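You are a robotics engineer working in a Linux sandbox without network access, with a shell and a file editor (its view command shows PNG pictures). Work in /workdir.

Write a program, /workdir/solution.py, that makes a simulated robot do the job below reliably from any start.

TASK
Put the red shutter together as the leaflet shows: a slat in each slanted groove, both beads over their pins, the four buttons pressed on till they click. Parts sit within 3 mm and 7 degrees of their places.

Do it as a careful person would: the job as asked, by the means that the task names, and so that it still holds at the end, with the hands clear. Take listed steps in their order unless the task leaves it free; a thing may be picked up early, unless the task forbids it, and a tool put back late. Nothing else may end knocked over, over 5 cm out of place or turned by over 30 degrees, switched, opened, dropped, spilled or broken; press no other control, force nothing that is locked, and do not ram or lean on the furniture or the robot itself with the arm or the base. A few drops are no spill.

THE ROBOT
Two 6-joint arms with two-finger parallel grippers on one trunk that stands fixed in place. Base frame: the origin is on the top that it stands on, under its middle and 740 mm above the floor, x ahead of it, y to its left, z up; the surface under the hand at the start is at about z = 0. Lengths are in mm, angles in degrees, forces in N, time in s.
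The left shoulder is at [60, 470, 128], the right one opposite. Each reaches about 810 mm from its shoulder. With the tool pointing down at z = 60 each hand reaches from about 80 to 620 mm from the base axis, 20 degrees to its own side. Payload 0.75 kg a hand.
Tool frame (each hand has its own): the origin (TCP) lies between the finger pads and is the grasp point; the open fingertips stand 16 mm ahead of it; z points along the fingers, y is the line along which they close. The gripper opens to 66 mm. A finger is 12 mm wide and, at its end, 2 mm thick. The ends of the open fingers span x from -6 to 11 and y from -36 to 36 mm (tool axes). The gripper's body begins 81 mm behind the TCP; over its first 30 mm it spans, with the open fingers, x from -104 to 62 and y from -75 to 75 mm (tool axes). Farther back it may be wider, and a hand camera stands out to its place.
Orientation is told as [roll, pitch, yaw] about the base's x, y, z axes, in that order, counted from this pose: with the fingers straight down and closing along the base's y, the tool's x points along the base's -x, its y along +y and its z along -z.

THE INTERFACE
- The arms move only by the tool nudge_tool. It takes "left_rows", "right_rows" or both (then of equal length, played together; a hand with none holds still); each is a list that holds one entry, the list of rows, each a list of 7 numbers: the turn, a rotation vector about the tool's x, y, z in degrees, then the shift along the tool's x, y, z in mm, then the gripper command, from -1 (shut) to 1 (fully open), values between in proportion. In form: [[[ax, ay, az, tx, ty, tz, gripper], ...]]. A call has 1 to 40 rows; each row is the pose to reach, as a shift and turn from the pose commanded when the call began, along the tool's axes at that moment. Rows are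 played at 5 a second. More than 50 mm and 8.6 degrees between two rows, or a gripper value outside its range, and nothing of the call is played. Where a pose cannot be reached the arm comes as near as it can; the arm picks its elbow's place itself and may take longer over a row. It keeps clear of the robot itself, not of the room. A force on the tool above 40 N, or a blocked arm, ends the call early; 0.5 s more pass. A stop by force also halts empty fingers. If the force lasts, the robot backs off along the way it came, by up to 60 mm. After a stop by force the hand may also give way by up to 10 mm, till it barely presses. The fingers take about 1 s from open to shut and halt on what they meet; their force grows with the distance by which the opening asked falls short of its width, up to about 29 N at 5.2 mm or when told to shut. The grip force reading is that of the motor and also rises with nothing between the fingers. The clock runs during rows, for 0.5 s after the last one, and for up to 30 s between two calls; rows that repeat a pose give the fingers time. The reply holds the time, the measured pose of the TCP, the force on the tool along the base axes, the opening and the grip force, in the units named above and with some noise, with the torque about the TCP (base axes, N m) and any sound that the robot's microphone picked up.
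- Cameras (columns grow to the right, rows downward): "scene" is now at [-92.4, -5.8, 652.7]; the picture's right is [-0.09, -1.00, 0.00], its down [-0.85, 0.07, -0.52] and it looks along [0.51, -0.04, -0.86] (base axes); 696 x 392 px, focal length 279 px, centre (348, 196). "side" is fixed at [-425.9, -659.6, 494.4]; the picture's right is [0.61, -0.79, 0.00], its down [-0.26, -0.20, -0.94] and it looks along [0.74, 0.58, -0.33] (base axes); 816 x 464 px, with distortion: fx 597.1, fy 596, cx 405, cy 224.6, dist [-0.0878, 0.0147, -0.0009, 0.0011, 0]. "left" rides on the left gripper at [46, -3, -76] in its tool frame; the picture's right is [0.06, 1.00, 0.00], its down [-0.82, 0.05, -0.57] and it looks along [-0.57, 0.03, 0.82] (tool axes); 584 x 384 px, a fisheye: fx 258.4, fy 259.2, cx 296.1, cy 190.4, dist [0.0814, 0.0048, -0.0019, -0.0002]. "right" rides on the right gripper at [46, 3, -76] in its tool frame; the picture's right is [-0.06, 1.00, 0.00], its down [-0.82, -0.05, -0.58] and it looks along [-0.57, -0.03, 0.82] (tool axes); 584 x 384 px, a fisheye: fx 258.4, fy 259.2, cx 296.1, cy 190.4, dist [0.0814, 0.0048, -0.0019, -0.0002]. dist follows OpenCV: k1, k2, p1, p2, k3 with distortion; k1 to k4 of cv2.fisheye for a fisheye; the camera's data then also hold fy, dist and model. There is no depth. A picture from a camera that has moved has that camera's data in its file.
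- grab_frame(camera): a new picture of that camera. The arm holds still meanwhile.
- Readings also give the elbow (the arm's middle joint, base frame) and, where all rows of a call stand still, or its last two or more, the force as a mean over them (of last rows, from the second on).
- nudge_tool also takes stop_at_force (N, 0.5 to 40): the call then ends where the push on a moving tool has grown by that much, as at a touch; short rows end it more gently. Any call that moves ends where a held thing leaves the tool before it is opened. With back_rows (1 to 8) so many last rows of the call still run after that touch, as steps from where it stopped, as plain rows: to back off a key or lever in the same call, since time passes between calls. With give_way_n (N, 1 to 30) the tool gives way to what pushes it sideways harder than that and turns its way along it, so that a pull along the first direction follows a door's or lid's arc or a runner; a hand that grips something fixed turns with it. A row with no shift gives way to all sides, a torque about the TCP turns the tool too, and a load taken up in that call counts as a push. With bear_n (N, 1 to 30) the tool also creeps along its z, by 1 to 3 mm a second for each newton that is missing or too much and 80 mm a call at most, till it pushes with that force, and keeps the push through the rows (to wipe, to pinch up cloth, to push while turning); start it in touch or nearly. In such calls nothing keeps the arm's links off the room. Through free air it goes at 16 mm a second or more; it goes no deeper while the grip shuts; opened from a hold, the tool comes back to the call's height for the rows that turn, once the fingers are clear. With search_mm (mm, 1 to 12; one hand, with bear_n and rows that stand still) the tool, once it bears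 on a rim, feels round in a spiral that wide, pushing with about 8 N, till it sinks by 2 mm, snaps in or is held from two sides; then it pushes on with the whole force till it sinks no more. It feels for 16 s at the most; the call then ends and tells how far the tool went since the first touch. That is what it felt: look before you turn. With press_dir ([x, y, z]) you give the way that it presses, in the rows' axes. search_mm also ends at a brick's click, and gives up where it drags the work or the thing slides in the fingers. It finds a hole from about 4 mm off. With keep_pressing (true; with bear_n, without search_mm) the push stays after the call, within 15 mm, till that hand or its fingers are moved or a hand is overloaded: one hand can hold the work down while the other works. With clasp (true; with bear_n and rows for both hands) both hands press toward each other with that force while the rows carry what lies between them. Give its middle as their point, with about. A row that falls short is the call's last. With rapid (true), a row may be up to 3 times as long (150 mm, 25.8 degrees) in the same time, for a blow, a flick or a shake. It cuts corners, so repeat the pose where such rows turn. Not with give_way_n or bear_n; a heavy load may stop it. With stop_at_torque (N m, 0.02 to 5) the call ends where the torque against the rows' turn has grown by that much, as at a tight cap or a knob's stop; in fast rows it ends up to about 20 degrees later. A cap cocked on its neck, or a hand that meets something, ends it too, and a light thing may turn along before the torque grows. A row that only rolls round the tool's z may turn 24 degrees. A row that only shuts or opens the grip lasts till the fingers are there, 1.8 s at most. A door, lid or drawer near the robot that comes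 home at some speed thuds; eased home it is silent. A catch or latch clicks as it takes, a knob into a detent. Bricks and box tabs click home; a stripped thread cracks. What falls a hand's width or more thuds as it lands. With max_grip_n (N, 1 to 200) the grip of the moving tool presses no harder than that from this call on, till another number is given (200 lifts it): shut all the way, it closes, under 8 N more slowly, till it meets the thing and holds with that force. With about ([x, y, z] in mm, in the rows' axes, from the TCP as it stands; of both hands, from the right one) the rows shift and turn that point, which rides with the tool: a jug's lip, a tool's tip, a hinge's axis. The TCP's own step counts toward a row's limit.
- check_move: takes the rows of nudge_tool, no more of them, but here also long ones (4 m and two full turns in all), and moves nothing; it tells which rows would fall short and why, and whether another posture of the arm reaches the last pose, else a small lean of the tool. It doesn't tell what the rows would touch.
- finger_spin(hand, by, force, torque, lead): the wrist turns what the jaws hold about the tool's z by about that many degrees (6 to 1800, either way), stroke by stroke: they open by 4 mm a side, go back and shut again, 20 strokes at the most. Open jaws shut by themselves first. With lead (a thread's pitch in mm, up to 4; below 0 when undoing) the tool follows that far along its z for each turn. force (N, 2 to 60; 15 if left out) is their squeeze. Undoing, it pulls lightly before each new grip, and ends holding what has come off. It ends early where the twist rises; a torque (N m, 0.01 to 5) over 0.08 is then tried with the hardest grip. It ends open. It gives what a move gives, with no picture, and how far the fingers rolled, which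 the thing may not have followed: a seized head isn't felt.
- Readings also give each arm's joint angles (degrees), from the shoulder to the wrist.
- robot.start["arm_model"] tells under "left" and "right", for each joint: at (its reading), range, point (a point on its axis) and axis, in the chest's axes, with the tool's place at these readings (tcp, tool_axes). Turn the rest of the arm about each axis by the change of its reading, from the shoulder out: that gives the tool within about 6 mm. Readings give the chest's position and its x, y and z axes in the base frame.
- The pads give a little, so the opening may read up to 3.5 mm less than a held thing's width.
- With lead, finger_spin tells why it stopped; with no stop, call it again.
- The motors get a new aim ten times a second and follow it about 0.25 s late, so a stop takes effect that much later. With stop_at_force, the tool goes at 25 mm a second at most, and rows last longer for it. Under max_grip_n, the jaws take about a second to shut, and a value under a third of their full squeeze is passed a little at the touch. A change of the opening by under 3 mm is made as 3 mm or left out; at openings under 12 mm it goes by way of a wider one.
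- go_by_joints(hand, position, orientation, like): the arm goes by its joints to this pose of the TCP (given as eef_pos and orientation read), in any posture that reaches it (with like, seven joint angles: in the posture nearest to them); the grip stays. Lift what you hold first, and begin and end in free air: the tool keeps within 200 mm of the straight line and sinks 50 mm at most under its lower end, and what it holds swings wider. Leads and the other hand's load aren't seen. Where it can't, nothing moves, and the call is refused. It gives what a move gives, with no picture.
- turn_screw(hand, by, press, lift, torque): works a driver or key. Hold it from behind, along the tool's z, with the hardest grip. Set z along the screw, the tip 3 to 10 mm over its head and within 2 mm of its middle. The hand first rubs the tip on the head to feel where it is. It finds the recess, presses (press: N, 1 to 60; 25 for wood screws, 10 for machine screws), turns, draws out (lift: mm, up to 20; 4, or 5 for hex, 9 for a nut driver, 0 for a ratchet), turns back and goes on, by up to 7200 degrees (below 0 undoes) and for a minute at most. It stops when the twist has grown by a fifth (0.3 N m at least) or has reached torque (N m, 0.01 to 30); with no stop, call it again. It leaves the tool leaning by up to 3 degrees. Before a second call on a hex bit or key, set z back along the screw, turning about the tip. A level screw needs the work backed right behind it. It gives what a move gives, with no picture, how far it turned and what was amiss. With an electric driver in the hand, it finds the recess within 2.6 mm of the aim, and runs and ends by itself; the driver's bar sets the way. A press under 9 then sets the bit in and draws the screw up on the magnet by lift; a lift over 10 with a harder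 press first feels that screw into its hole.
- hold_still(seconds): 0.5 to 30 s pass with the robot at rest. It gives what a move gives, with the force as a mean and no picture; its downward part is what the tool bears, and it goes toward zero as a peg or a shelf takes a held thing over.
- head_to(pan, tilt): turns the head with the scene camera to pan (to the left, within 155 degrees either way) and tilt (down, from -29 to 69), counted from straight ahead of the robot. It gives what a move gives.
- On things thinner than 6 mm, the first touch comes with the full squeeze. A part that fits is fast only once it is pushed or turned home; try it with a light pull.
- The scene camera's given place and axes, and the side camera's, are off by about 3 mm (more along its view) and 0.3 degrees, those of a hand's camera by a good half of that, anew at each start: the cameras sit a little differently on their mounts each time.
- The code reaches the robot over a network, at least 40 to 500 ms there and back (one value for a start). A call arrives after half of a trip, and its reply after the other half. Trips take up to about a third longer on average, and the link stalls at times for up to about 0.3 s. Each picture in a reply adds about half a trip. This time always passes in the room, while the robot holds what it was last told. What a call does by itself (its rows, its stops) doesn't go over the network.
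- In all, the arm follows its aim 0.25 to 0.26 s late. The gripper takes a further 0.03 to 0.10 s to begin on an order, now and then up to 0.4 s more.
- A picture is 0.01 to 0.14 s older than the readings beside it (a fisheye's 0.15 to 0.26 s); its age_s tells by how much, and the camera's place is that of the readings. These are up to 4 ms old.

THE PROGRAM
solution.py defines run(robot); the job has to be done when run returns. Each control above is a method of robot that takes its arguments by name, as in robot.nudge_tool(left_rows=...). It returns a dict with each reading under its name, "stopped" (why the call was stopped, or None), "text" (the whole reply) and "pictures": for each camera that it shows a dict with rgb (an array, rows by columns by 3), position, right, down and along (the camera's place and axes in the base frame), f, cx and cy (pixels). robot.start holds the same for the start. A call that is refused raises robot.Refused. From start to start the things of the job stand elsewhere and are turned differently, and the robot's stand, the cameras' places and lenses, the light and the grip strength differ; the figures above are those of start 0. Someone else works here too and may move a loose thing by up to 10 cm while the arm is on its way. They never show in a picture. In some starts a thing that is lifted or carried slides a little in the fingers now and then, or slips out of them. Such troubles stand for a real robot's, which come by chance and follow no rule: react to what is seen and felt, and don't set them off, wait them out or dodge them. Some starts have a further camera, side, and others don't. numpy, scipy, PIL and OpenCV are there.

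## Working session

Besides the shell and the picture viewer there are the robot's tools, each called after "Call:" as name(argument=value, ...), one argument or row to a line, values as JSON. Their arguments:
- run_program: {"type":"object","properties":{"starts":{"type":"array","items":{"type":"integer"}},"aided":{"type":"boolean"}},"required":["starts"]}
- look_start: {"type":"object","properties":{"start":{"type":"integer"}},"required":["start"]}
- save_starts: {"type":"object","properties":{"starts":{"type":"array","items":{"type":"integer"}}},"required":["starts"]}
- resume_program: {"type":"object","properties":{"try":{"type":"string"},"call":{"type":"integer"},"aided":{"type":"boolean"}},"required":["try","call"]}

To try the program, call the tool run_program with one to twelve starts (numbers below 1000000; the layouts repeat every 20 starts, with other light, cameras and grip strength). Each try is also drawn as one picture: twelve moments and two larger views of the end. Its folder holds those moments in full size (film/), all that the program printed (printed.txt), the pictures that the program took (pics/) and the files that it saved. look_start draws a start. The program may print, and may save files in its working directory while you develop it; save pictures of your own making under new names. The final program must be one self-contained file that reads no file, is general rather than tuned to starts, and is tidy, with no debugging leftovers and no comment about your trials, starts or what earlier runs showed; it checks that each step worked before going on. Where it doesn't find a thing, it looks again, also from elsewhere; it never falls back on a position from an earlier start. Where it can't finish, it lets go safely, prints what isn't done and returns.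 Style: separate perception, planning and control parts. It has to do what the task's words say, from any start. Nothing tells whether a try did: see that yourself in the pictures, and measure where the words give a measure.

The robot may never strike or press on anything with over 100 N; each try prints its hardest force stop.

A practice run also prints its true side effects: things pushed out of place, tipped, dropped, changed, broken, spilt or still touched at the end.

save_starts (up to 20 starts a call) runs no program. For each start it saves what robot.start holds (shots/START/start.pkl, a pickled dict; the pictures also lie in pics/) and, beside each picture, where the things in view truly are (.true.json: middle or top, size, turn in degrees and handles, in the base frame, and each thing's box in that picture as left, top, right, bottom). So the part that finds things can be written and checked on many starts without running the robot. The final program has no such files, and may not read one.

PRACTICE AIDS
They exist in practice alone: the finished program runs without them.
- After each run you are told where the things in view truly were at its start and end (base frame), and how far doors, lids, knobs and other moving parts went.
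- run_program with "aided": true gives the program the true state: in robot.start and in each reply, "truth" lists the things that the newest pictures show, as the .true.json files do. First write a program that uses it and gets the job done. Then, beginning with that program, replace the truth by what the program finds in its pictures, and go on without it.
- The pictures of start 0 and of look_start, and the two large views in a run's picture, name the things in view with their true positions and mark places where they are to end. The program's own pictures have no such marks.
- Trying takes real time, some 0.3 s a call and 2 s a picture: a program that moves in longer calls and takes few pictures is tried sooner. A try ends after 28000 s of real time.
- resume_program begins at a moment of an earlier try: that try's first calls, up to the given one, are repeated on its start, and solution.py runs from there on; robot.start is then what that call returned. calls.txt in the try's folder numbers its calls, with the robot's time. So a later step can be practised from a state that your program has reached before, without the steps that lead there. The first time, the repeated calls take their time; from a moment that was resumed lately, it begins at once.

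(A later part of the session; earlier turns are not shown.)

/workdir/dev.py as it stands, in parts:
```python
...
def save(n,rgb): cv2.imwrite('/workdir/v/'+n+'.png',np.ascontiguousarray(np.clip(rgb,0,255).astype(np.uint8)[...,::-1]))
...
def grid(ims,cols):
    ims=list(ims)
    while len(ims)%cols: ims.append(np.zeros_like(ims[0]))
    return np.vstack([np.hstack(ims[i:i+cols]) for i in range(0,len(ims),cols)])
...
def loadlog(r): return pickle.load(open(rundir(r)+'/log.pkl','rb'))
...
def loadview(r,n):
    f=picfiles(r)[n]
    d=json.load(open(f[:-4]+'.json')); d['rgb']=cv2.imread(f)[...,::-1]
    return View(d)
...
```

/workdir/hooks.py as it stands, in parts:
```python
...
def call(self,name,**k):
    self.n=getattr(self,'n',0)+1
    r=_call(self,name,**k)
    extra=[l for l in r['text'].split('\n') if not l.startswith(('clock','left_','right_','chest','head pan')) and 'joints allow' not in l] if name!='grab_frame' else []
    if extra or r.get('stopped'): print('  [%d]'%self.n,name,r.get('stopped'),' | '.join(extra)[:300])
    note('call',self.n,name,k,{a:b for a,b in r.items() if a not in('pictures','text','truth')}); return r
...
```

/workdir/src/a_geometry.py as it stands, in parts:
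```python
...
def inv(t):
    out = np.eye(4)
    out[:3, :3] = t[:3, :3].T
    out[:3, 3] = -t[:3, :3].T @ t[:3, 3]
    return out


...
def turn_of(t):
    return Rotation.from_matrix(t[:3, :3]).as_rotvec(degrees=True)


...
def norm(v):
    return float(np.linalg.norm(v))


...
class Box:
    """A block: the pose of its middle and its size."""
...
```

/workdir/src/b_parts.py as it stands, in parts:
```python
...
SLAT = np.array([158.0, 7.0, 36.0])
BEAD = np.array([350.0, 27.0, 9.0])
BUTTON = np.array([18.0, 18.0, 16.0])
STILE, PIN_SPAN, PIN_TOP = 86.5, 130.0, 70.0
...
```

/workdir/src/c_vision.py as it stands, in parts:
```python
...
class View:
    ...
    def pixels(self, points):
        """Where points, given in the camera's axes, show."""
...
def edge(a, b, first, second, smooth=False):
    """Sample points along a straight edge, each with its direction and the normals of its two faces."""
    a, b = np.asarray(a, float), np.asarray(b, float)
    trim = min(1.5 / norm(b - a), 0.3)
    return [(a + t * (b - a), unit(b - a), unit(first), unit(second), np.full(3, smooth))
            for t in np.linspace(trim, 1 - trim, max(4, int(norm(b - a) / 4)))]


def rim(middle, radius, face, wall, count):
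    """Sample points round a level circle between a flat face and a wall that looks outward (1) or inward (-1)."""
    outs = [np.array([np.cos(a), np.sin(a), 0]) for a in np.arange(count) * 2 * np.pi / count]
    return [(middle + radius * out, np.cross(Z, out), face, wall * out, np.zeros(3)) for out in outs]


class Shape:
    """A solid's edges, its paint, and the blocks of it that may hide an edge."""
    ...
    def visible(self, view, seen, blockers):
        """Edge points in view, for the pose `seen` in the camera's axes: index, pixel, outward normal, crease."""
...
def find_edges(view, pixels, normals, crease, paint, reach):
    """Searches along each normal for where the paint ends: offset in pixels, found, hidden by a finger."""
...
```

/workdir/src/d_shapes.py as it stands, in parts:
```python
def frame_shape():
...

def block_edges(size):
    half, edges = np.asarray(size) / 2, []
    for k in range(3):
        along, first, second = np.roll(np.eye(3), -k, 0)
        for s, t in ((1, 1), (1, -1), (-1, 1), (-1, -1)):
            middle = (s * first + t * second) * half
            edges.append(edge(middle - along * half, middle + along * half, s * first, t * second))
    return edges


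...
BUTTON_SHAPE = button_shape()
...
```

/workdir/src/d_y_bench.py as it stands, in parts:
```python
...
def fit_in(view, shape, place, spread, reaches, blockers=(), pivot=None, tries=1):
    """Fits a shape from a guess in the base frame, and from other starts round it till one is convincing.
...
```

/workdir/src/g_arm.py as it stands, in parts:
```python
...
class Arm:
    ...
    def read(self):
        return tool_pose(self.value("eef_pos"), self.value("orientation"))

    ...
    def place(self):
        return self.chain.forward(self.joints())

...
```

Call:
run_program(
  starts=[0,2,7],
)

```text
start 0: the program ran to its end; ended at 251 s after 92 calls; force stops 0; side effects: none; picture: runs/014_start0/film.png
truly, at the start (base frame, mm): shutter slat middle [424.0, 436.0, 24.0], turned -90.0 degrees; shutter slat middle [417.0, 403.0, 24.0], turned -90.0 degrees; shutter slat middle [409.0, 370.0, 24.0], turned -90.0 degrees; shutter slat middle [402.0, 337.0, 24.0], turned -90.0 degrees; shutter slat middle [394.0, 303.0, 24.0], turned -90.0 degrees; shutter slat middle [385.0, -241.0, 24.0], turned -90.0 degrees; shutter slat middle [397.0, -273.0, 24.0], turned -90.0 degrees; shutter slat middle [409.0, -304.0, 24.0], turned -90.0 degrees; shutter slat middle [421.0, -336.0, 24.0], turned -90.0 degrees; cover bead middle [194.0, 43.0, 17.0], turned -90.0 degrees; cover bead middle [243.0, 43.0, 17.0], turned -90.0 degrees; wooden button middle [138.0, 19.0, 8.0], turned -72.0 degrees; wooden button middle [197.0, 277.0, 8.0], turned 110.0 degrees; wooden button middle [83.0, -58.0, 8.0], turned -146.0 degrees; wooden button middle [138.0, -336.0, 8.0], turned -172.0 degrees; slat comb middle [403.0, -288.0, 9.0], turned -69.0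 degrees
truly, at the end (base frame, mm): shutter slat middle [424.0, 436.0, 24.0], turned -90.0 degrees; shutter slat middle [417.0, 403.0, 24.0], turned -90.0 degrees; shutter slat middle [409.0, 370.0, 24.0], turned -90.0 degrees; shutter slat middle [402.0, 337.0, 24.0], turned -90.0 degrees; shutter slat middle [394.0, 303.0, 24.0], turned -90.0 degrees; shutter slat middle [385.0, -241.0, 24.0], turned -90.0 degrees; shutter slat middle [397.0, -273.0, 24.0], turned -90.0 degrees; shutter slat middle [409.0, -304.0, 24.0], turned -90.0 degrees; shutter slat middle [421.0, -336.0, 24.0], turned -90.0 degrees; cover bead middle [304.0, 19.0, 56.0], turned -90.0 degrees; cover bead middle [477.0, 19.0, 56.0], turned -90.0 degrees; wooden button middle [138.0, 19.0, 8.0], turned -72.0 degrees; wooden button middle [197.0, 277.0, 8.0], turned 110.0 degrees; wooden button middle [83.0, -58.0, 8.0], turned -146.0 degrees; wooden button middle [138.0, -336.0, 8.0], turned -172.0 degrees; bead rest middle [219.0, 43.0, 6.0], turned -90.0 degrees
look slat [ 394.42 -270.19   24.  ] 6
look slat [395.69 339.12  24.  ] 4
look slat [411.78 405.22  24.  ] 1
look slat [ 423.24 -334.11   24.  ] 0
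look bead [187.   45.   16.5] 0
look button [136.  20.   8.] 3
look button [ 140. -336.    8.] 3
look button [194. 280.   8.] 3
look button [ 490. -260.    8.] 3
look button [504. 376.   8.] 3
bead [239.15  44.    16.85] -> [86.5  0.  55.5] left 0 left 0
   above [ 0.49 -0.5  24.88] [-0.43  0.17  0.03] [ 0.54  0.02 -0.21 -0.    0.53  0.03]
   read [ 0.91 -0.66 15.91] [ 0.07 -0.02 -0.02] [10.0, -8.2, 1.0]
   seen [ 0.71 -0.71 16.11] [0.07 0.18 0.08] [15.7  16.53]
   low [ 1.38 -0.42  3.99] [ 0.08 -0.11  0.12] [0.2, -0.3, 4.0]
   seated (array([0.76, 0.44, 2.21]), array([-0.02,  0.31, -0.09]))
bead [190.5   44.38  16.96] -> [-86.5   0.   55.5] right 0 right 0
   above [-0.42  0.23 25.32] [ 0.15  0.25 -0.  ] [-2.05  0.5  -0.78  0.   -0.22 -1.02]
   read [ 0.22 -0.85 13.1 ] [-0.09  0.08 -0.12] [1.3, 1.1, 3.0]
   seen [ 0.35 -1.01 12.77] [-0.09  0.21 -0.2 ] [12.3  13.25]
   low [ 0.34 -0.52  2.82] [-0.14  0.01 -0.01] [1.4, 1.7, 4.8]
   seated None
button [ 80.57 -57.55   7.82] -> [ 86.5 130.   68. ] left 0 left 0
Traceback (most recent call last):
  File "solution.py", line 1479, in run
    try: go(robot)
         ~~^^^^^^^
  File "solution.py", line 1487, in go
    seat=J.step(kind,seats); seats=[s for s in seats if s is not seat]
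  File "solution.py", line 1440, in step
    self.take(part, take)
    ~~~~~~~~~^^^^^^^^^^^^
  File "solution.py", line 1318, in take
    raise Missing(f"the {part.kind} is not where it was")
<run_path>.Missing: the button is not where it was

start 2: the program ran to its end; ended at 417 s after 158 calls; force stops 1, the hardest at 41 N; side effects: none; picture: runs/014_start2/film.png
truly, at the start (base frame, mm): shutter slat middle [339.0, 373.0, 24.0], turned -90.0 degrees; shutter slat middle [335.0, 339.0, 24.0], turned -90.0 degrees; shutter slat middle [330.0, 305.0, 24.0], turned -90.0 degrees; shutter slat middle [326.0, 272.0, 24.0], turned -90.0 degrees; shutter slat middle [322.0, 238.0, 24.0], turned -90.0 degrees; shutter slat middle [240.0, -283.0, 24.0], turned -90.0 degrees; shutter slat middle [243.0, -317.0, 24.0], turned -90.0 degrees; shutter slat middle [246.0, -351.0, 24.0], turned -90.0 degrees; shutter slat middle [248.0, -385.0, 24.0], turned -90.0 degrees; cover bead middle [121.0, -34.0, 17.0], turned -81.0 degrees; cover bead middle [169.0, -26.0, 17.0], turned -81.0 degrees; wooden button middle [349.0, 457.0, 8.0], turned -69.0 degrees; wooden button middle [123.0, 290.0, 8.0], turned -115.0 degrees; wooden button middle [213.0, -436.0, 8.0], turned 131.0 degrees; wooden button middle [17.0, -168.0, 8.0], turned 37.0 degrees; red shutter frame middle [340.0, -30.0, 40.0], turned -90.0 degrees
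truly, at the end (base frame, mm): shutter slat middle [339.0, 373.0, 24.0], turned -90.0 degrees; shutter slat middle [335.0, 339.0, 24.0], turned -90.0 degrees; shutter slat middle [330.0, 305.0, 24.0], turned -90.0 degrees; shutter slat middle [326.0, 272.0, 24.0], turned -90.0 degrees; shutter slat middle [322.0, 238.0, 24.0], turned -90.0 degrees; shutter slat middle [240.0, -283.0, 24.0], turned -90.0 degrees; shutter slat middle [243.0, -317.0, 24.0], turned -90.0 degrees; shutter slat middle [246.0, -351.0, 24.0], turned -90.0 degrees; shutter slat middle [248.0, -385.0, 24.0], turned -90.0 degrees; cover bead middle [253.0, -30.0, 56.0], turned -90.0 degrees; cover bead middle [426.0, -31.0, 56.0], turned -90.0 degrees; wooden button middle [349.0, 457.0, 8.0], turned -69.0 degrees; wooden button middle [123.0, 290.0, 8.0], turned -115.0 degrees; wooden button middle [213.0, -436.0, 8.0], turned 131.0 degrees; wooden button middle [253.0, -161.0, 68.0], turned -7.0 degrees; slat comb middle [330.0, 305.0, 9.0], turned -97.0 degrees
e [-0.3   0.43 25.51] [0.08 0.06 0.16] [ 0.51 -0.75  0.63  0.02  1.61  0.02]
   read [-0.59 -1.5  15.96] [-0.44 -0.09  0.  ] [3.1, 1.2, 2.9]
   seen [-0.58 -1.43 14.82] [-0.45  0.5   0.05] [13.68 15.96]
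   low [-0.71 -1.78  3.21] [-0.21  0.2  -0.02] [0.6, 0.6, 3.2]
   seated (array([1.09, 0.46, 1.64]), array([ 0.76,  0.28, -0.07]))
button [  23.06 -166.64    7.96] -> [ -86.5 -130.    68. ] right 0 right 0
   above [-0.5  -0.13 15.58] [-0.14 -0.08  0.01] [0.93 0.   0.59 0.   0.   0.  ]
   press 4 [-0.05 -0.61  3.95] [-0.08 -0.19 -0.06] [1.7, 2.9, 4.2]
   press 8 [-1.04 -0.44  1.5 ] [-0.07  0.21  0.14] [2.2, 4.1, 4.6]
   press 12 [-1.24 -0.69  1.  ] [-0.07  0.21  0.14] [3.0, 5.6, 13.5]
  [145] nudge_tool None heard: snap
   press 16 [-1.05 -0.84 -0.31] [-0.18  0.21  0.23] [3.4, 5.9, 15.1]
   press 20 [-2.24 -0.91 -4.78] [-0.25  0.62  0.13] [4.2, 4.5, 20.7]
   press 25 [-2.31 -0.97 -4.77] [-0.26  0.52  0.12] [3.8, 6.4, 34.4]
  [148] nudge_tool stopped in row 2 (right hand): the force on the tool passed its limit at 41 N (the readings are from after the stop); the commanded pose is now the measured one stops so far: 1, the hardest at 41 N | stopped in row 2 (right hand): the force on the tool passed its limit at 41 N (the readings are from after the stop); the commanded pose is now the measured one
   press 30 [-2.19 -0.55 -4.96] [-0.17  0.51  0.22] [-0.4, -0.5, 2.5]
  [149] nudge_tool None stops so far: 1, the hardest at 41 N
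   seen [-2.14 -0.64 -4.86] [-0.17  0.51  0.22] [0.93 0.   0.59 0.   0.   0.  ]
  [151] nudge_tool None stops so far: 1, the hardest at 41 N
  [152] nudge_tool None stops so far: 1, the hardest at 41 N
  [153] nudge_tool None stops so far: 1, the hardest at 41 N
   seated (array([-0.85, -0.25, -2.61]), array([-0.02, -0.1 , -0.  ]))
button [131.45 293.47   9.74] -> [-86.5 130.   68. ] left 0 left 0
  [155] go_by_joints None stops so far: 1, the hardest at 41 N
  [156] nudge_tool None stops so far: 1, the hardest at 41 N
  [157] nudge_tool None stops so far: 1, the hardest at 41 N
Traceback (most recent call last):
  File "solution.py", line 1479, in run
    try: go(robot)
         ~~^^^^^^^
  File "solution.py", line 1487, in go
    seat=J.step(kind,seats); seats=[s for s in seats if s is not seat]
  File "solution.py", line 1440, in step
    self.take(part, take)
    ~~~~~~~~~^^^^^^^^^^^^
  File "solution.py", line 1318, in take
    raise Missing(f"the {part.kind} is not where it was")
<run_path>.Missing: the button is not where it was

start 7: the program ran to its end; ended at 441 s after 167 calls; force stops 2, the hardest at 40 N; side effects: none; picture: runs/014_start7/film.png
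truly, at the start (base frame, mm): shutter slat middle [382.0, 409.0, 24.0], turned -90.0 degrees; shutter slat middle [376.0, 376.0, 24.0], turned -90.0 degrees; shutter slat middle [369.0, 342.0, 24.0], turned -90.0 degrees; shutter slat middle [363.0, 309.0, 24.0], turned -90.0 degrees; shutter slat middle [356.0, 276.0, 24.0], turned -90.0 degrees; shutter slat middle [410.0, -338.0, 24.0], turned 0.0 degrees; shutter slat middle [395.0, -369.0, 24.0], turned 0.0 degrees; shutter slat middle [380.0, -399.0, 24.0], turned 0.0 degrees; shutter slat middle [365.0, -430.0, 24.0], turned 0.0 degrees; cover bead middle [151.0, 5.0, 17.0], turned -93.0 degrees; cover bead middle [200.0, 2.0, 17.0], turned -93.0 degrees; wooden button middle [71.0, 45.0, 8.0], turned 9.0 degrees; wooden button middle [190.0, 406.0, 8.0], turned 55.0 degrees; wooden button middle [212.0, -283.0, 8.0], turned -90.0 degrees; wooden button middle [61.0, -284.0, 8.0], turned -151.0 degrees; slat comb middle [387.0, -384.0, 9.0], turned -116.0 degrees
truly, at the end (base frame, mm): shutter slat middle [382.0, 409.0, 24.0], turned -90.0 degrees; shutter slat middle [376.0, 376.0, 24.0], turned -90.0 degrees; shutter slat middle [369.0, 342.0, 24.0], turned -90.0 degrees; shutter slat middle [363.0, 309.0, 24.0], turned -90.0 degrees; shutter slat middle [356.0, 276.0, 24.0], turned -90.0 degrees; shutter slat middle [410.0, -338.0, 24.0], turned 0.0 degrees; shutter slat middle [395.0, -369.0, 24.0], turned 0.0 degrees; shutter slat middle [380.0, -399.0, 24.0], turned 0.0 degrees; shutter slat middle [365.0, -430.0, 24.0], turned 0.0 degrees; cover bead middle [252.0, -30.0, 56.0], turned -90.0 degrees; cover bead middle [426.0, -30.0, 56.0], turned -90.0 degrees; wooden button middle [71.0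, 45.0, 8.0], turned 9.0 degrees; wooden button middle [190.0, 406.0, 8.0], turned 55.0 degrees; wooden button middle [253.0, -161.0, 68.0], turned -97.0 degrees; wooden button middle [425.0, -161.0, 69.0], turned 152.0 degrees; bead rest middle [175.0, 3.0, 6.0], turned -93.0 degrees
e [ 0.19  0.42 15.52] [ 0.09 -0.09  0.22] [ 0.28  0.   -0.27  0.    0.    0.  ]
  [150] nudge_tool None stops so far: 1, the hardest at 40 N
  [151] nudge_tool None stops so far: 1, the hardest at 40 N
   press 4 [-0.31 -1.58  1.96] [-0.26  0.01 -0.2 ] [2.1, 2.9, 3.8]
  [152] nudge_tool None stops so far: 1, the hardest at 40 N
   press 8 [-1.58 -1.32 -2.26] [-0.14  0.3  -0.28] [1.5, 4.4, 5.4]
  [153] nudge_tool None heard: snap | stops so far: 1, the hardest at 40 N
   press 12 [-1.69 -1.29 -3.85] [-0.24  0.2  -0.27] [0.1, 0.4, 13.0]
  [154] nudge_tool None stops so far: 1, the hardest at 40 N
   press 16 [-1.69 -1.29 -3.95] [-0.24  0.2  -0.27] [2.3, 3.4, 24.7]
  [155] nudge_tool None stops so far: 1, the hardest at 40 N
   press 20 [-1.65 -1.35 -4.06] [-0.14  0.2  -0.27] [3.3, 3.6, 27.6]
  [156] nudge_tool None stops so far: 1, the hardest at 40 N
   press 25 [-1.64 -1.37 -4.05] [-0.24  0.2  -0.27] [1.1, -0.2, 30.5]
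  [157] nudge_tool stopped in row 2 (right hand): the force on the tool passed its limit at 40 N (the readings are from after the stop); the commanded pose is now the measured one stops so far: 2, the hardest at 40 N | stopped in row 2 (right hand): the force on the tool passed its limit at 40 N (the readings are from after the stop); the commanded pose is now the measured one
   press 30 [-1.7  -1.27 -3.96] [-0.14  0.2  -0.27] [-1.3, -2.0, 1.5]
  [158] nudge_tool None stops so far: 2, the hardest at 40 N
   seen [-1.43 -1.03 -3.01] [ 0.04 -2.3  -1.62] [ 0.01  0.24 -1.12 -0.18 -2.5   1.35]
  [160] nudge_tool None stops so far: 2, the hardest at 40 N
  [161] nudge_tool None stops so far: 2, the hardest at 40 N
  [162] nudge_tool None stops so far: 2, the hardest at 40 N
   seated (array([-0.81,  0.2 , -2.55]), array([-0.1, -0.1,  0. ]))
button [73.2  45.94  6.66] -> [-86.5 130.   68. ] left -14 left -14
  [164] go_by_joints None stops so far: 2, the hardest at 40 N
  [165] nudge_tool None stops so far: 2, the hardest at 40 N
  [166] nudge_tool None stops so far: 2, the hardest at 40 N
Traceback (most recent call last):
  File "solution.py", line 1479, in run
    try: go(robot)
         ~~^^^^^^^
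  File "solution.py", line 1487, in go
    seat=J.step(kind,seats); seats=[s for s in seats if s is not seat]
  File "solution.py", line 1440, in step
    self.take(part, take)
    ~~~~~~~~~^^^^^^^^^^^^
  File "solution.py", line 1318, in take
    raise Missing(f"the {part.kind} is not where it was")
<run_path>.Missing: the button is not where it was
```

```bash
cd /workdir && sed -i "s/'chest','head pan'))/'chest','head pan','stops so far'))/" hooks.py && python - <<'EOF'
from dev import *
for r in ('014_start0','014_start2','014_start7'):
    L=loadlog(r); best={}
    for l in L:
        if l[0]=='fit' and l[3]=='BUTTON_SHAPE' and (l[1] not in best or l[11]>best[l[1]][11]): best[l[1]]=l
    print(r,[(n,l[2][0],l[10],round(float(l[11]),2)) for n,l in best.items()])
EOF
grep -v "stops so far" runs/014_start7/printed.txt | cut -c1-150
```

```text
014_start0 [(17, 'l', 39, 0.81), (18, 'r', 19, 0.69), (19, 'l', 16, 0.58), (20, 'r', 10, 0.6), (21, 'l', 13, 0.65), (30, 'l', 32, 0.58)]
014_start2 [(20, 'l', 20, 0.75), (21, 'r', 32, 0.87), (22, 'r', 19, 0.69), (23, 'l', 20, 0.71), (24, 'l', 14, 0.41), (25, 'l', 34, 0.61), (42, 'r', 37, 0.85), (43, 'r', 19, 0.79), (44, 'r', 17, 0.7), (45, 'r', 29, 0.91), (46, 'l', 33, 0.61)]
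014_start7 [(22, 'r', 30, 0.71), (23, 'r', 20, 0.75), (24, 'l', 30, 0.4), (25, 'l', 36, 0.68), (26, 'l', 37, 0.71), (27, 'l', 13, 0.59), (40, 'r', 36, 0.73), (41, 'r', 14, 0.68), (42, 'r', 12, 0.73), (43, 'r', 28, 0.89), (44, 'r', 36, 0.78), (45, 'r', 18, 0.74), (46, 'r', 20, 0.85), (47, 'r', 28, 0.89), (48, 'l', 28, 0.65)]
look slat [362.36 307.36  24.  ] 7
look slat [376.5  373.87  24.  ] 5
look slat [ 381.14 -399.03   24.  ] 2
look slat [ 411.14 -335.75   24.  ] 1
look slat [ -39.   -599.95   24.  ] 1
look slat [ 266.64 -599.69   24.  ] 1
look slat [201.92 622.58  24.  ] 1
look slat [281.76 624.07  24.  ] 1
look slat [ 399.61 -501.86   24.  ] 1
look bead [151.14   5.18  16.5 ] 0
look button [  64. -286.    8.] 3
look button [ 216. -284.    8.] 2
look button [196. 408.   8.] 2
look button [146. 208.   8.] 2
look button [76. 44.  8.] 1
look button [468. 344.   8.] 1
bead [203.01   3.25  16.45] -> [86.5  0.  55.5] right 0 right 0
   above [ 0.09 -0.41 26.88] [-0.28  0.02 -0.06] [ 1.26 -0.06 -1.65  0.    0.26  0.15]
   read [ 1.08 -0.39 21.76] [-0.5  -0.48 -0.11] [2.2, 1.3, 16.4]
   seen [ 0.98 -0.32 20.17] [-0.49  0.31 -0.16] [19.47 20.88]
   above [ 0.36 -0.11 25.58] [ 0.07  0.13 -0.14] [ 1.36 -0.1  -0.44 -0.22  1.27  0.16]
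   read [ 0.85 -0.42 21.73] [-0.44 -0.25 -0.11] [2.8, 1.5, 16.2]
   seen [ 0.86 -0.27 19.87] [-0.44  0.39 -0.11] [18.99 20.75]
   above [-0.6  -0.2  24.97] [ 0.01 -0.   -0.08] [ 1.52 -0.04  0.86 -0.26  2.42  0.09]
   read [-1.42 -1.11 13.79] [-0.18 -0.   -0.02] [0.9, 1.2, 3.0]
   seen [-1.36 -0.84 12.15] [-0.18  0.33  0.01] [11.4  12.91]
   low [-1.16 -0.98  2.45] [ 0.12  0.12 -0.02] [1.1, 1.1, 3.5]
   seated (array([0.48, 1.12, 0.44]), array([ 1.55,  0.11, -0.12]))
bead [152.7    5.85  16.21] -> [-86.5   0.   55.5] right 0 right 0
   above [-0.01  0.02 26.58] [-0.26 -0.07 -0.17] [ 2.33 -0.6   0.38 -0.52  0.28  0.57]
   read [-1.27 -1.19 13.32] [-0.13  0.02 -0.1 ] [0.5, 0.0, 3.9]
   seen [-1.16 -0.8  12.75] [-0.13  0.26  0.11] [12.17 13.34]
   low [-1.06 -0.81  2.12] [-0.01  0.14 -0.03] [1.1, 0.0, 2.1]
   seated (array([1.2 , 0.33, 2.23]), array([ 0.75,  0.23, -0.18]))
button [  63.12 -284.5     9.03] -> [  86.5 -130.    68. ] right 0 right 0
   above [-0.67 -1.11 14.87] [-0.06  0.12 -0.04] [0.56 0.   0.01 0.   0.   0.  ]
   press 4 [-0.86 -0.68  1.36] [-0.05  0.02 -0.06] [2.7, 1.9, 5.6]
   press 8 [-0.84 -0.68  0.16] [-0.05 -0.08 -0.05] [5.7, 5.3, 14.3]
   press 12 [-2.15 -0.82 -4.32] [-0.13  0.12 -0.03] [5.5, 4.2, 13.7]
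   press 16 [-2.26 -0.85 -4.71] [-0.24  0.03  0.08] [4.6, 4.1, 22.8]
   press 20 [-2.26 -0.85 -4.71] [-0.24  0.03  0.08] [4.3, 2.9, 27.0]
   press 25 [-2.24 -0.85 -4.71] [-0.24 -0.07  0.09] [5.8, 5.9, 32.4]
   press 30 [-2.11 -0.81 -4.42] [-0.14 -0.08 -0.02] [3.8, 3.2, 4.3]
   seen [-2.06 -0.62 -4.26] [-0.15 -0.16 -0.11] [0.56 0.   0.01 0.   0.   0.  ]
   seated (array([-0.81,  0.56, -1.29]), array([-0.01, -0.17, -0.  ]))
button [ 217.39 -282.8     7.26] -> [ -86.5 -130.    68. ] right 0 right 0
   above [ 0.19  0.42 15.52] [ 0.09 -0.09  0.22] [ 0.28  0.   -0.27  0.    0.    0.  ]
   press 4 [-0.31 -1.58  1.96] [-0.26  0.01 -0.2 ] [2.1, 2.9, 3.8]
   press 8 [-1.58 -1.32 -2.26] [-0.14  0.3  -0.28] [1.5, 4.4, 5.4]
   press 12 [-1.69 -1.29 -3.85] [-0.24  0.2  -0.27] [0.1, 0.4, 13.0]
   press 16 [-1.69 -1.29 -3.95] [-0.24  0.2  -0.27] [2.3, 3.4, 24.7]
   press 20 [-1.65 -1.35 -4.06] [-0.14  0.2  -0.27] [3.3, 3.6, 27.6]
   press 25 [-1.64 -1.37 -4.05] [-0.24  0.2  -0.27] [1.1, -0.2, 30.5]
   press 30 [-1.7  -1.27 -3.96] [-0.14  0.2  -0.27] [-1.3, -2.0, 1.5]
   seen [-1.43 -1.03 -3.01] [ 0.04 -2.3  -1.62] [ 0.01  0.24 -1.12 -0.18 -2.5   1.35]
   seated (array([-0.81,  0.2 , -2.55]), array([-0.1, -0.1,  0. ]))
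button [73.2  45.94  6.66] -> [-86.5 130.   68. ] left -14 left -14
Traceback (most recent call last):
  File "solution.py", line 1479, in run
    try: go(robot)
         ~~^^^^^^^
  File "solution.py", line 1487, in go
    seat=J.step(kind,seats); seats=[s for s in seats if s is not seat]
  File "solution.py", line 1440, in step
    self.take(part, take)
    ~~~~~~~~~^^^^^^^^^^^^
  File "solution.py", line 1318, in take
    raise Missing(f"the {part.kind} is not where it was")
<run_path>.Missing: the button is not where it was
```

```bash
cd /workdir && cat >> dev.py <<'EOF'
def bestfits(r,shape):
    best={}
    for l in loadlog(r):
        if l[0]=='fit' and l[3]==shape and l[2]!='scene' and (l[1] not in best or l[11]*min(l[10],30)>best[l[1]][11]*min(best[l[1]][10],30)): best[l[1]]=l
    return best
def zoom(v,shape,seen,blockers=(),half=None,size=300,text='',dots=True):
    c=v.pixels(seen[:3,3]); half=half or max(20,int(258*20/norm(seen[:3,3]))); s=size/(2*half)
    M=np.array([[s,0,size/2-s*c[0]],[0,s,size/2-s*c[1]]]); im=cv2.warpAffine(v.rgb,M,(size,size),flags=cv2.INTER_CUBIC).clip(0,255).astype(np.uint8)
    idx,px,nr,cr=shape.visible(v,seen,blockers)
    if len(idx) and dots:
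        off,found,hid=find_edges(v,px,nr,cr,shape.paint,2)
        for p,o,f,h in zip(px,off,found,hid):
            cv2.circle(im,tuple(np.round(M@np.r_[p,1]).astype(int)),2,(0,255,0) if f and abs(o)<.8 else ((0,128,255) if h else (255,255,0)),-1)
    cv2.putText(im,text,(5,18),0,.55,(0,255,255),2); return im
EOF
python - <<'EOF'
from dev import *
ims=[]
for r,ns in (('014_start0',(17,18,19,30)),('014_start2',(25,42,43,44,45,46)),('014_start7',(24,25,26,40,41,43,46,48))):
    B=bestfits(r,'BUTTON_SHAPE')
    for n in ns:
        l=B[n]; ims.append(zoom(loadview(r,n),BUTTON_SHAPE,l[9],[Box(a,b) for a,b in l[8]],text=f'{r[-1]}:{n} {l[10]} {l[11]:.2f}'))
save('a',grid(ims,6))
EOF
```

```text
(no output)
```

View /workdir/v/a.png

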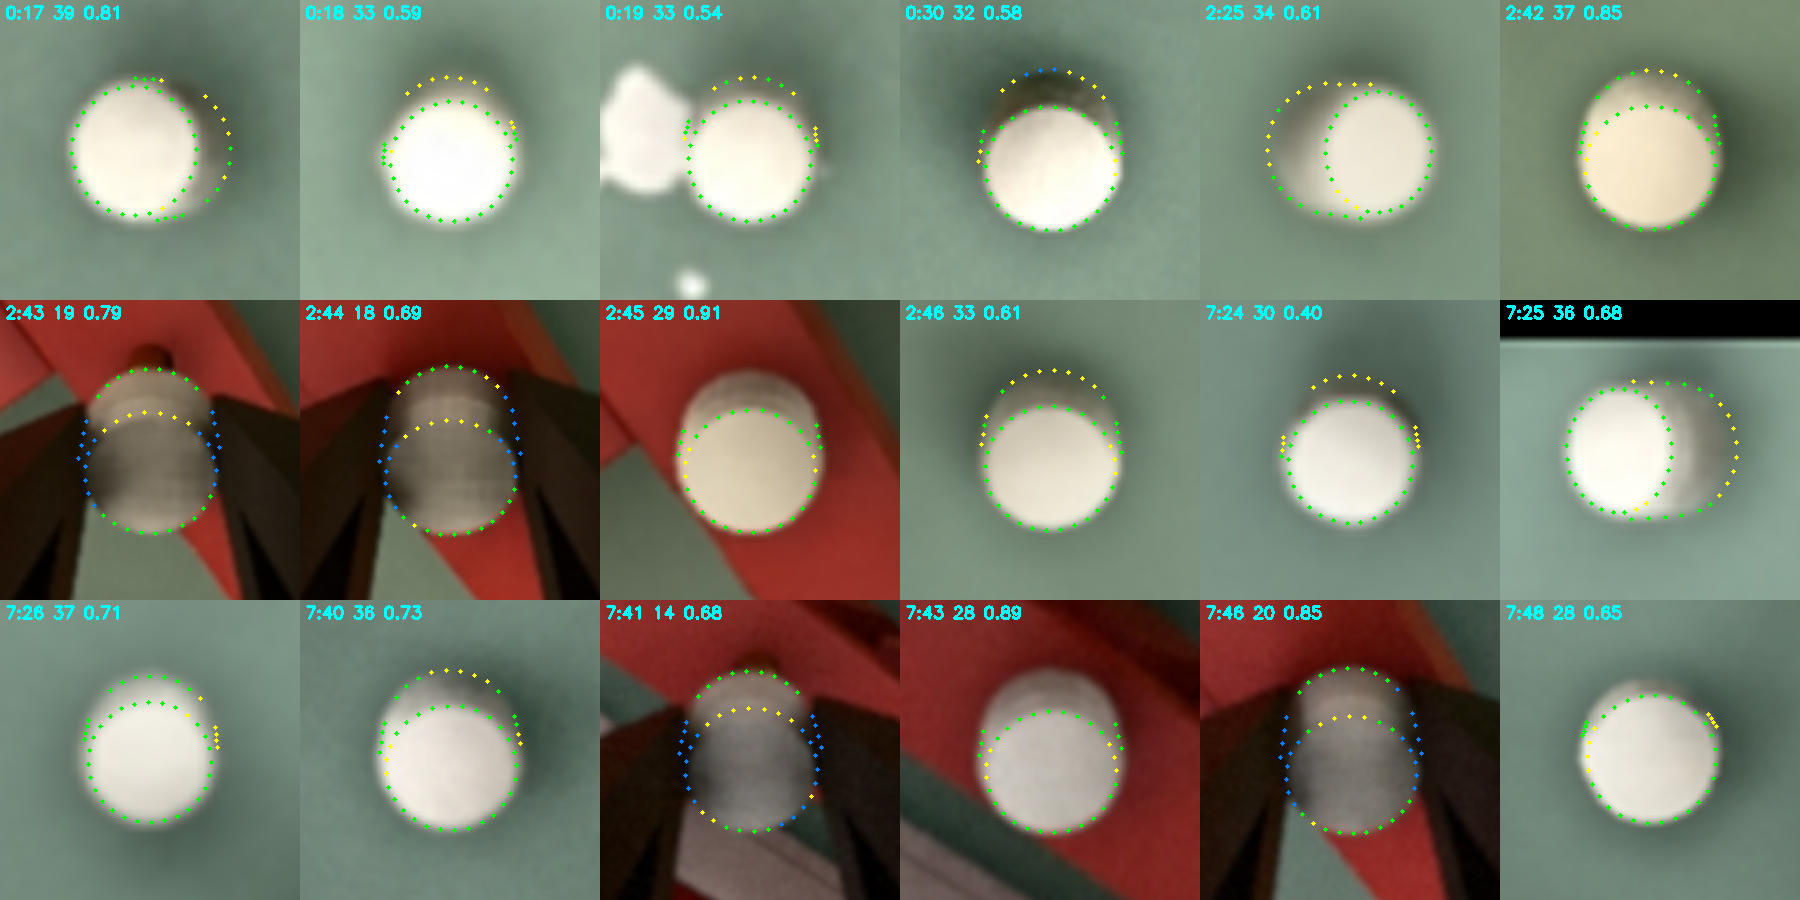

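```bash
cd /workdir && python - <<'EOF'
from dev import *
ims=[]
for r,ns in (('014_start0',(12,13,14)),('014_start2',(12,13,14)),('014_start7',(12,14,15))):
    for n in ns: ims.append(loadview(r,n).rgb)
save('a',grid(ims,3))
EOF
```

```text
(no output)
```

View /workdir/v/a.png

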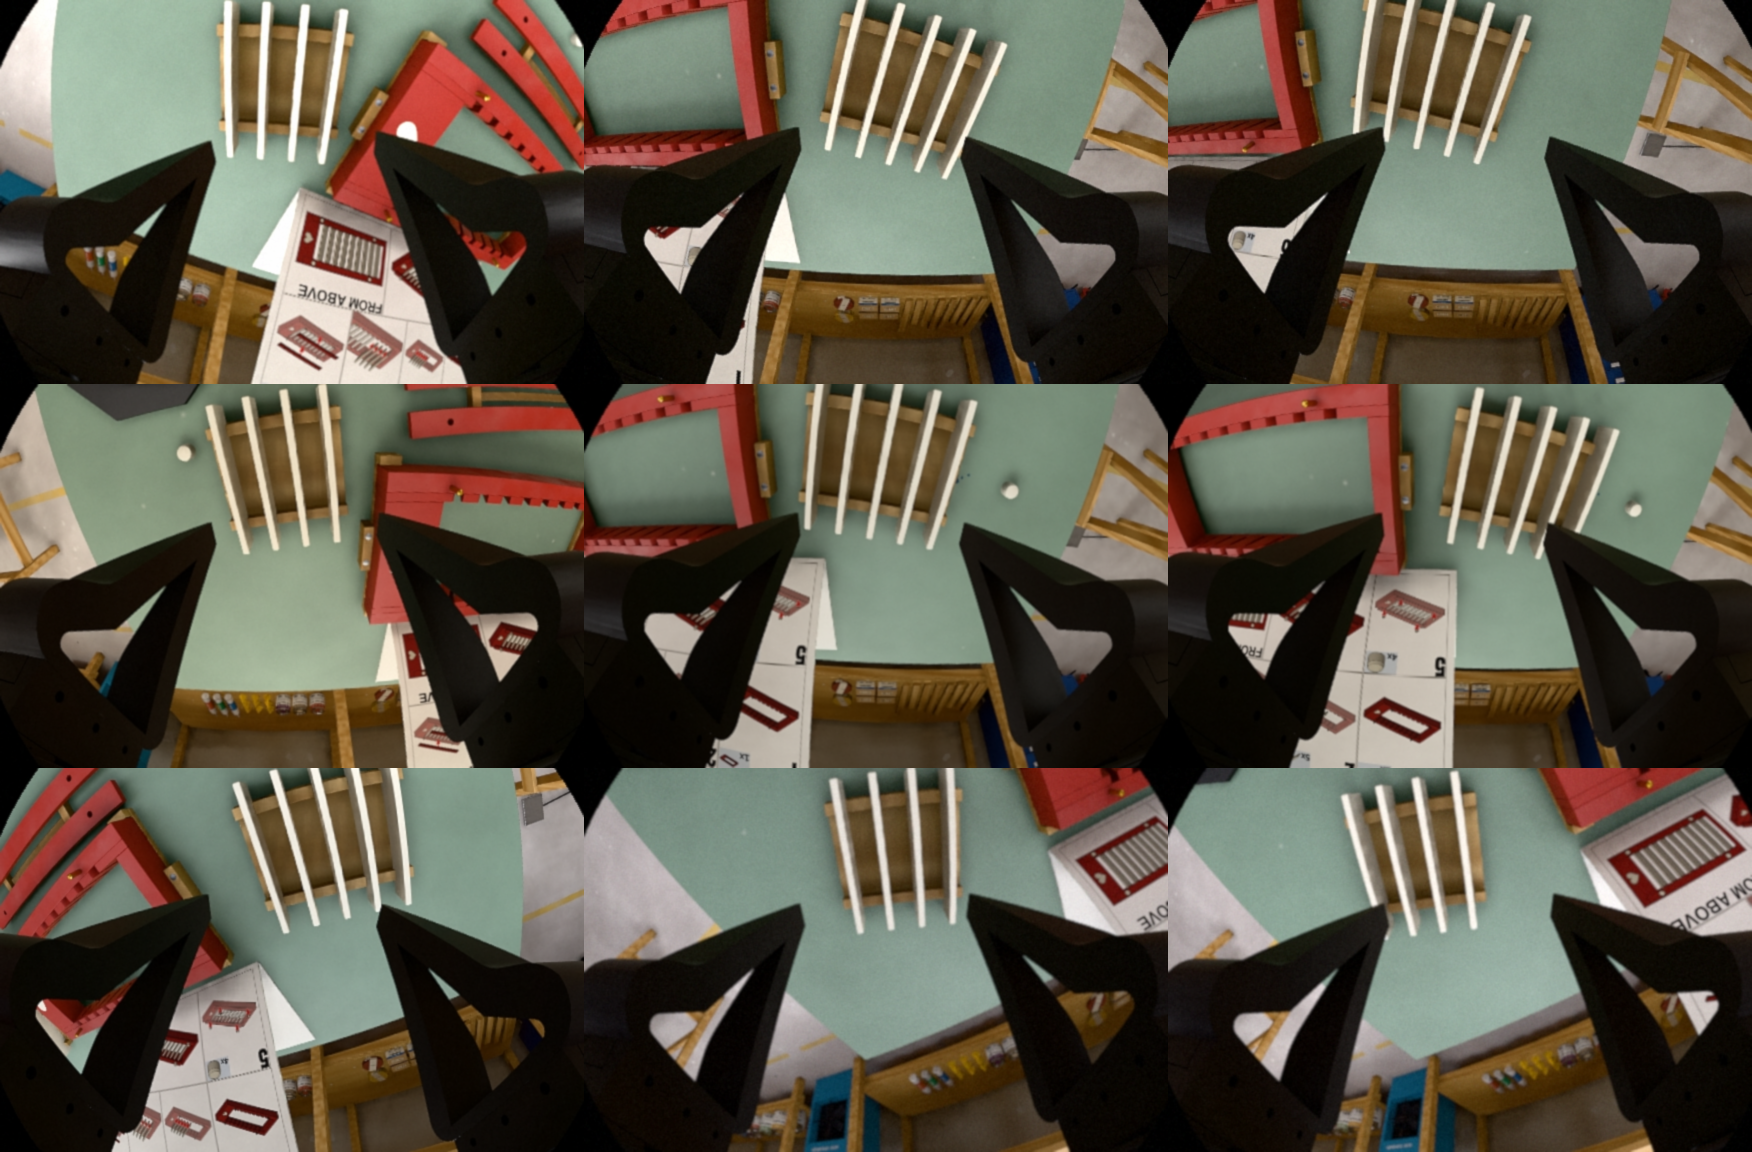

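```bash
cd /workdir && python - <<'EOF'
p='src/c_vision.py'; s=open(p).read()
s=s.replace('''def rim(middle, radius, face, wall, count):
    """Sample points round a level circle between a flat face and a wall that looks outward (1) or inward (-1)."""
    outs = [np.array([np.cos(a), np.sin(a), 0]) for a in np.arange(count) * 2 * np.pi / count]
    return [(middle + radius * out, np.cross(Z, out), face, wall * out, np.zeros(3)) for out in outs]
''','''def rim(middle, radius, face, wall, count, smooth=False):
    """Sample points round a level circle between a flat face and a wall that looks outward (1) or inward (-1)."""
    outs = [np.array([np.cos(a), np.sin(a), 0]) for a in np.arange(count) * 2 * np.pi / count]
    return [(middle + radius * out, np.cross(Z, out), face, wall * out, np.full(3, smooth)) for out in outs]
''')
open(p,'w').write(s)
p='src/d_shapes.py'; s=open(p).read()
old=s[s.index("def block_edges"):]
new='''def top_edges(size):
    half = np.asarray(size) / 2
    return [edge((Z + out - along) * half, (Z + out + along) * half, Z, out) for out, along in ((X, Y), (-X, Y), (Y, X), (-Y, X))]


def button_outline():
    half = BUTTON[2] / 2
    return [rim(Z * half, 8.4, Z, 1, 40, smooth=True), rim(-Z * half, 8.7, -Z, 1, 40, smooth=True)]


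FRAME_SHAPE = frame_shape()
SLAT_SHAPE = Shape(top_edges(SLAT), pale)
BEAD_SHAPE = Shape(top_edges(BEAD - [0.5, 0.5, 0]) + [rim(X * s * PIN_SPAN + Z * BEAD[2] / 2, 3.6, Z, -1, 16) for s in (1, -1)], red)
BUTTON_SHAPE = Shape([rim(Z * BUTTON[2] / 2, 8.2, Z, 1, 36)], pale)
HELD_BUTTON_SHAPE = Shape(button_outline(), pale)
SHAPES = {"slat": SLAT_SHAPE, "bead": BEAD_SHAPE, "button": BUTTON_SHAPE}
HELD_SHAPES = dict(SHAPES, button=HELD_BUTTON_SHAPE)
'''
s=s.replace(old,new)
open(p,'w').write(s)
EOF
cat > t14.py <<'EOF'
from dev import *
ims=[]
for r in ('014_start0','014_start2','014_start7'):
    L=loadlog(r); first={}
    for l in L:
        if l[0]=='fit' and l[3]=='BUTTON_SHAPE' and l[1] not in first: first[l[1]]=l
    B=bestfits(r,'BUTTON_SHAPE')
    for n,l in first.items():
        v=loadview(r,n); v.place=l[12]; held=l[5][0]==3
        P=v.place@l[4]; bl=[Box(v.place@a,b) for a,b in l[8]]
        if held: f=fit_in(v,HELD_BUTTON_SHAPE,P,[2,1,2.5,.1,1.5,.1],(8,5,3,2),bl,v.place@l[7],30); e=inv(v.place@l[7])@f.place; e0=inv(l[7])@l[4]
        else: f=fit_in(v,BUTTON_SHAPE,P,l[5],l[6],bl,None,30); e=f.place; e0=P
        print(r,n,'held' if held else l[5],f.count,round(f.share,2),e0[:3,3],e[:3,3],turn_of(inv(e0)@e))
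        if held or f.share<.9: ims.append(zoom(v,HELD_BUTTON_SHAPE if held else BUTTON_SHAPE,f.seen,text=f'{r[-1]}:{n} {f.count} {f.share:.2f}'))
save('a',grid(ims,6))
EOF
python t14.py
```

```text
014_start0 17 [6, 6, 0.7, 0.3, 0.3, 0.1] 36 1.0 [136.  20.   8.] [134.24  19.86   7.99] [0. 0. 0.]
014_start0 18 [6, 6, 0.7, 0.3, 0.3, 0.1] 36 1.0 [ 138.5 -334.5    8. ] [ 137.47 -334.66    8.02] [ 0. -0. -0.]
014_start0 19 [6, 6, 0.7, 0.3, 0.3, 0.1] 35 0.97 [192.5 271.    8. ] [191.8  278.65   7.74] [-0.21 -0.3  -0.11]
014_start0 20 [6, 6, 0.7, 0.3, 0.3, 0.1] 17 0.47 [ 473.5 -282.5    8. ] [ 479.36 -277.48    9.64] [-0.63  0.35 -0.2 ]
014_start0 21 [6, 6, 0.7, 0.3, 0.3, 0.1] 10 0.28 [471.  353.5   8. ] [478.87 358.37   7.83] [-0.58  0.16  0.02]
014_start0 30 [6, 6, 0.7, 0.3, 0.3, 0.1] 33 0.92 [ 80.57 -57.55   7.82] [ 81.17 -58.39   7.12] [-0.32 -0.36 -0.13]
014_start2 20 [6, 6, 0.7, 0.3, 0.3, 0.1] 36 1.0 [355.  460.5   8. ] [353.28 460.19   7.98] [-0.  0.  0.]
014_start2 21 [6, 6, 0.7, 0.3, 0.3, 0.1] 24 0.67 [  23.  -167.5    8. ] [  23.5  -166.62    7.78] [-0.2  -0.3  -0.11]
014_start2 22 [6, 6, 0.7, 0.3, 0.3, 0.1] 36 1.0 [ 222.5 -434.5    8. ] [ 221.32 -433.63    7.99] [-0.  0.  0.]
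014_start2 23 [6, 6, 0.7, 0.3, 0.3, 0.1] 36 1.0 [130.  292.5   8. ] [128.17 293.35   7.96] [-0.  0.  0.]
014_start2 24 [6, 6, 0.7, 0.3, 0.3, 0.1] 20 0.56 [150. 215.   8.] [149.49 213.12   7.8 ] [-0.58  0.16  0.02]
014_start2 25 [6, 6, 0.7, 0.3, 0.3, 0.1] 33 0.92 [354.5 462.    8. ] [353.95 458.95   7.96] [-0.01 -0.    0.  ]
014_start2 42 [6, 6, 0.7, 0.3, 0.3, 0.1] 31 0.86 [  23.06 -166.64    7.96] [  23.65 -166.96    6.7 ] [ 0.24 -0.04 -0.04]
014_start2 43 held 29 0.94 [ 2.93  0.   12.79] [ 1.64 -0.86 17.61] [-0.03 -0.71  0.07]
014_start2 44 held 23 0.85 [ 2.93  0.   12.79] [-0.16 -0.81 13.32] [-0.   -0.91  0.  ]
014_start2 45 [1, 1, 4, 1, 1, 0.3] 29 0.81 [ 260.08 -156.71   68.12] [ 260.2  -157.09   63.92] [0.01 0.07 0.  ]
014_start2 46 [6, 6, 0.7, 0.3, 0.3, 0.1] 28 0.78 [131.45 293.47   9.74] [128.78 294.42   8.39] [-0.07  0.56  0.12]
014_start7 22 [6, 6, 0.7, 0.3, 0.3, 0.1] 28 0.78 [  64.  -284.5    8. ] [  63.94 -284.68    8.26] [-0.07 -0.23 -0.09]
014_start7 23 [6, 6, 0.7, 0.3, 0.3, 0.1] 36 1.0 [ 216.  -282.5    8. ] [ 213.75 -282.79    8.  ] [-0.  0. -0.]
014_start7 24 [6, 6, 0.7, 0.3, 0.3, 0.1] 36 1.0 [194.5 405.    8. ] [193.12 406.16   7.95] [-0.  0.  0.]
014_start7 25 [6, 6, 0.7, 0.3, 0.3, 0.1] 35 0.97 [195.5 409.    8. ] [192.37 405.06   7.91] [-0.01  0.01  0.  ]
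014_start7 26 [6, 6, 0.7, 0.3, 0.3, 0.1] 34 0.94 [73.  45.5  8. ] [73.8  45.76  7.96] [-0. -0.  0.]
014_start7 27 [6, 6, 0.7, 0.3, 0.3, 0.1] 14 0.39 [448.5 363.5   8. ] [442.09 365.3    8.74] [ 0.07 -0.14 -0.07]
014_start7 40 [6, 6, 0.7, 0.3, 0.3, 0.1] 31 0.86 [  63.12 -284.5     9.03] [  62.4  -284.93    6.5 ] [ 0.28 -0.43  0.3 ]
014_start7 41 held 23 0.79 [ 2.56  0.   12.21] [ 1.83  0.44 17.44] [-0.02 -0.59  0.07]
014_start7 42 held 14 0.77 [ 2.56  0.   12.21] [ 0.52  0.44 11.62] [ 0.19 -4.34 -0.13]
014_start7 43 [1, 1, 4, 1, 1, 0.3] 31 0.86 [ 428.4  -160.88   68.02] [ 427.76 -160.63   65.41] [-0.1   0.04  0.  ]
014_start7 44 [6, 6, 0.7, 0.3, 0.3, 0.1] 31 0.86 [ 217.39 -282.8     7.26] [ 213.99 -283.87    6.48] [-0.32 -0.36 -0.13]
014_start7 45 held 25 0.86 [ 2.28  0.   11.93] [ 1.56  0.28 13.42] [ 0.   -0.45 -0.  ]
014_start7 46 held 24 0.89 [ 2.28 -0.   11.93] [ 1.19  0.27 13.09] [ 0.   -0.46 -0.  ]
014_start7 47 [1, 1, 4, 1, 1, 0.3] 32 0.89 [ 255.4  -160.51   68.05] [ 255.06 -160.68   64.13] [-0.06  0.07  0.  ]
014_start7 48 [6, 6, 0.7, 0.3, 0.3, 0.1] 29 0.81 [73.2  45.94  6.66] [73.05 44.96  5.95] [-0.32 -0.36 -0.13]
```

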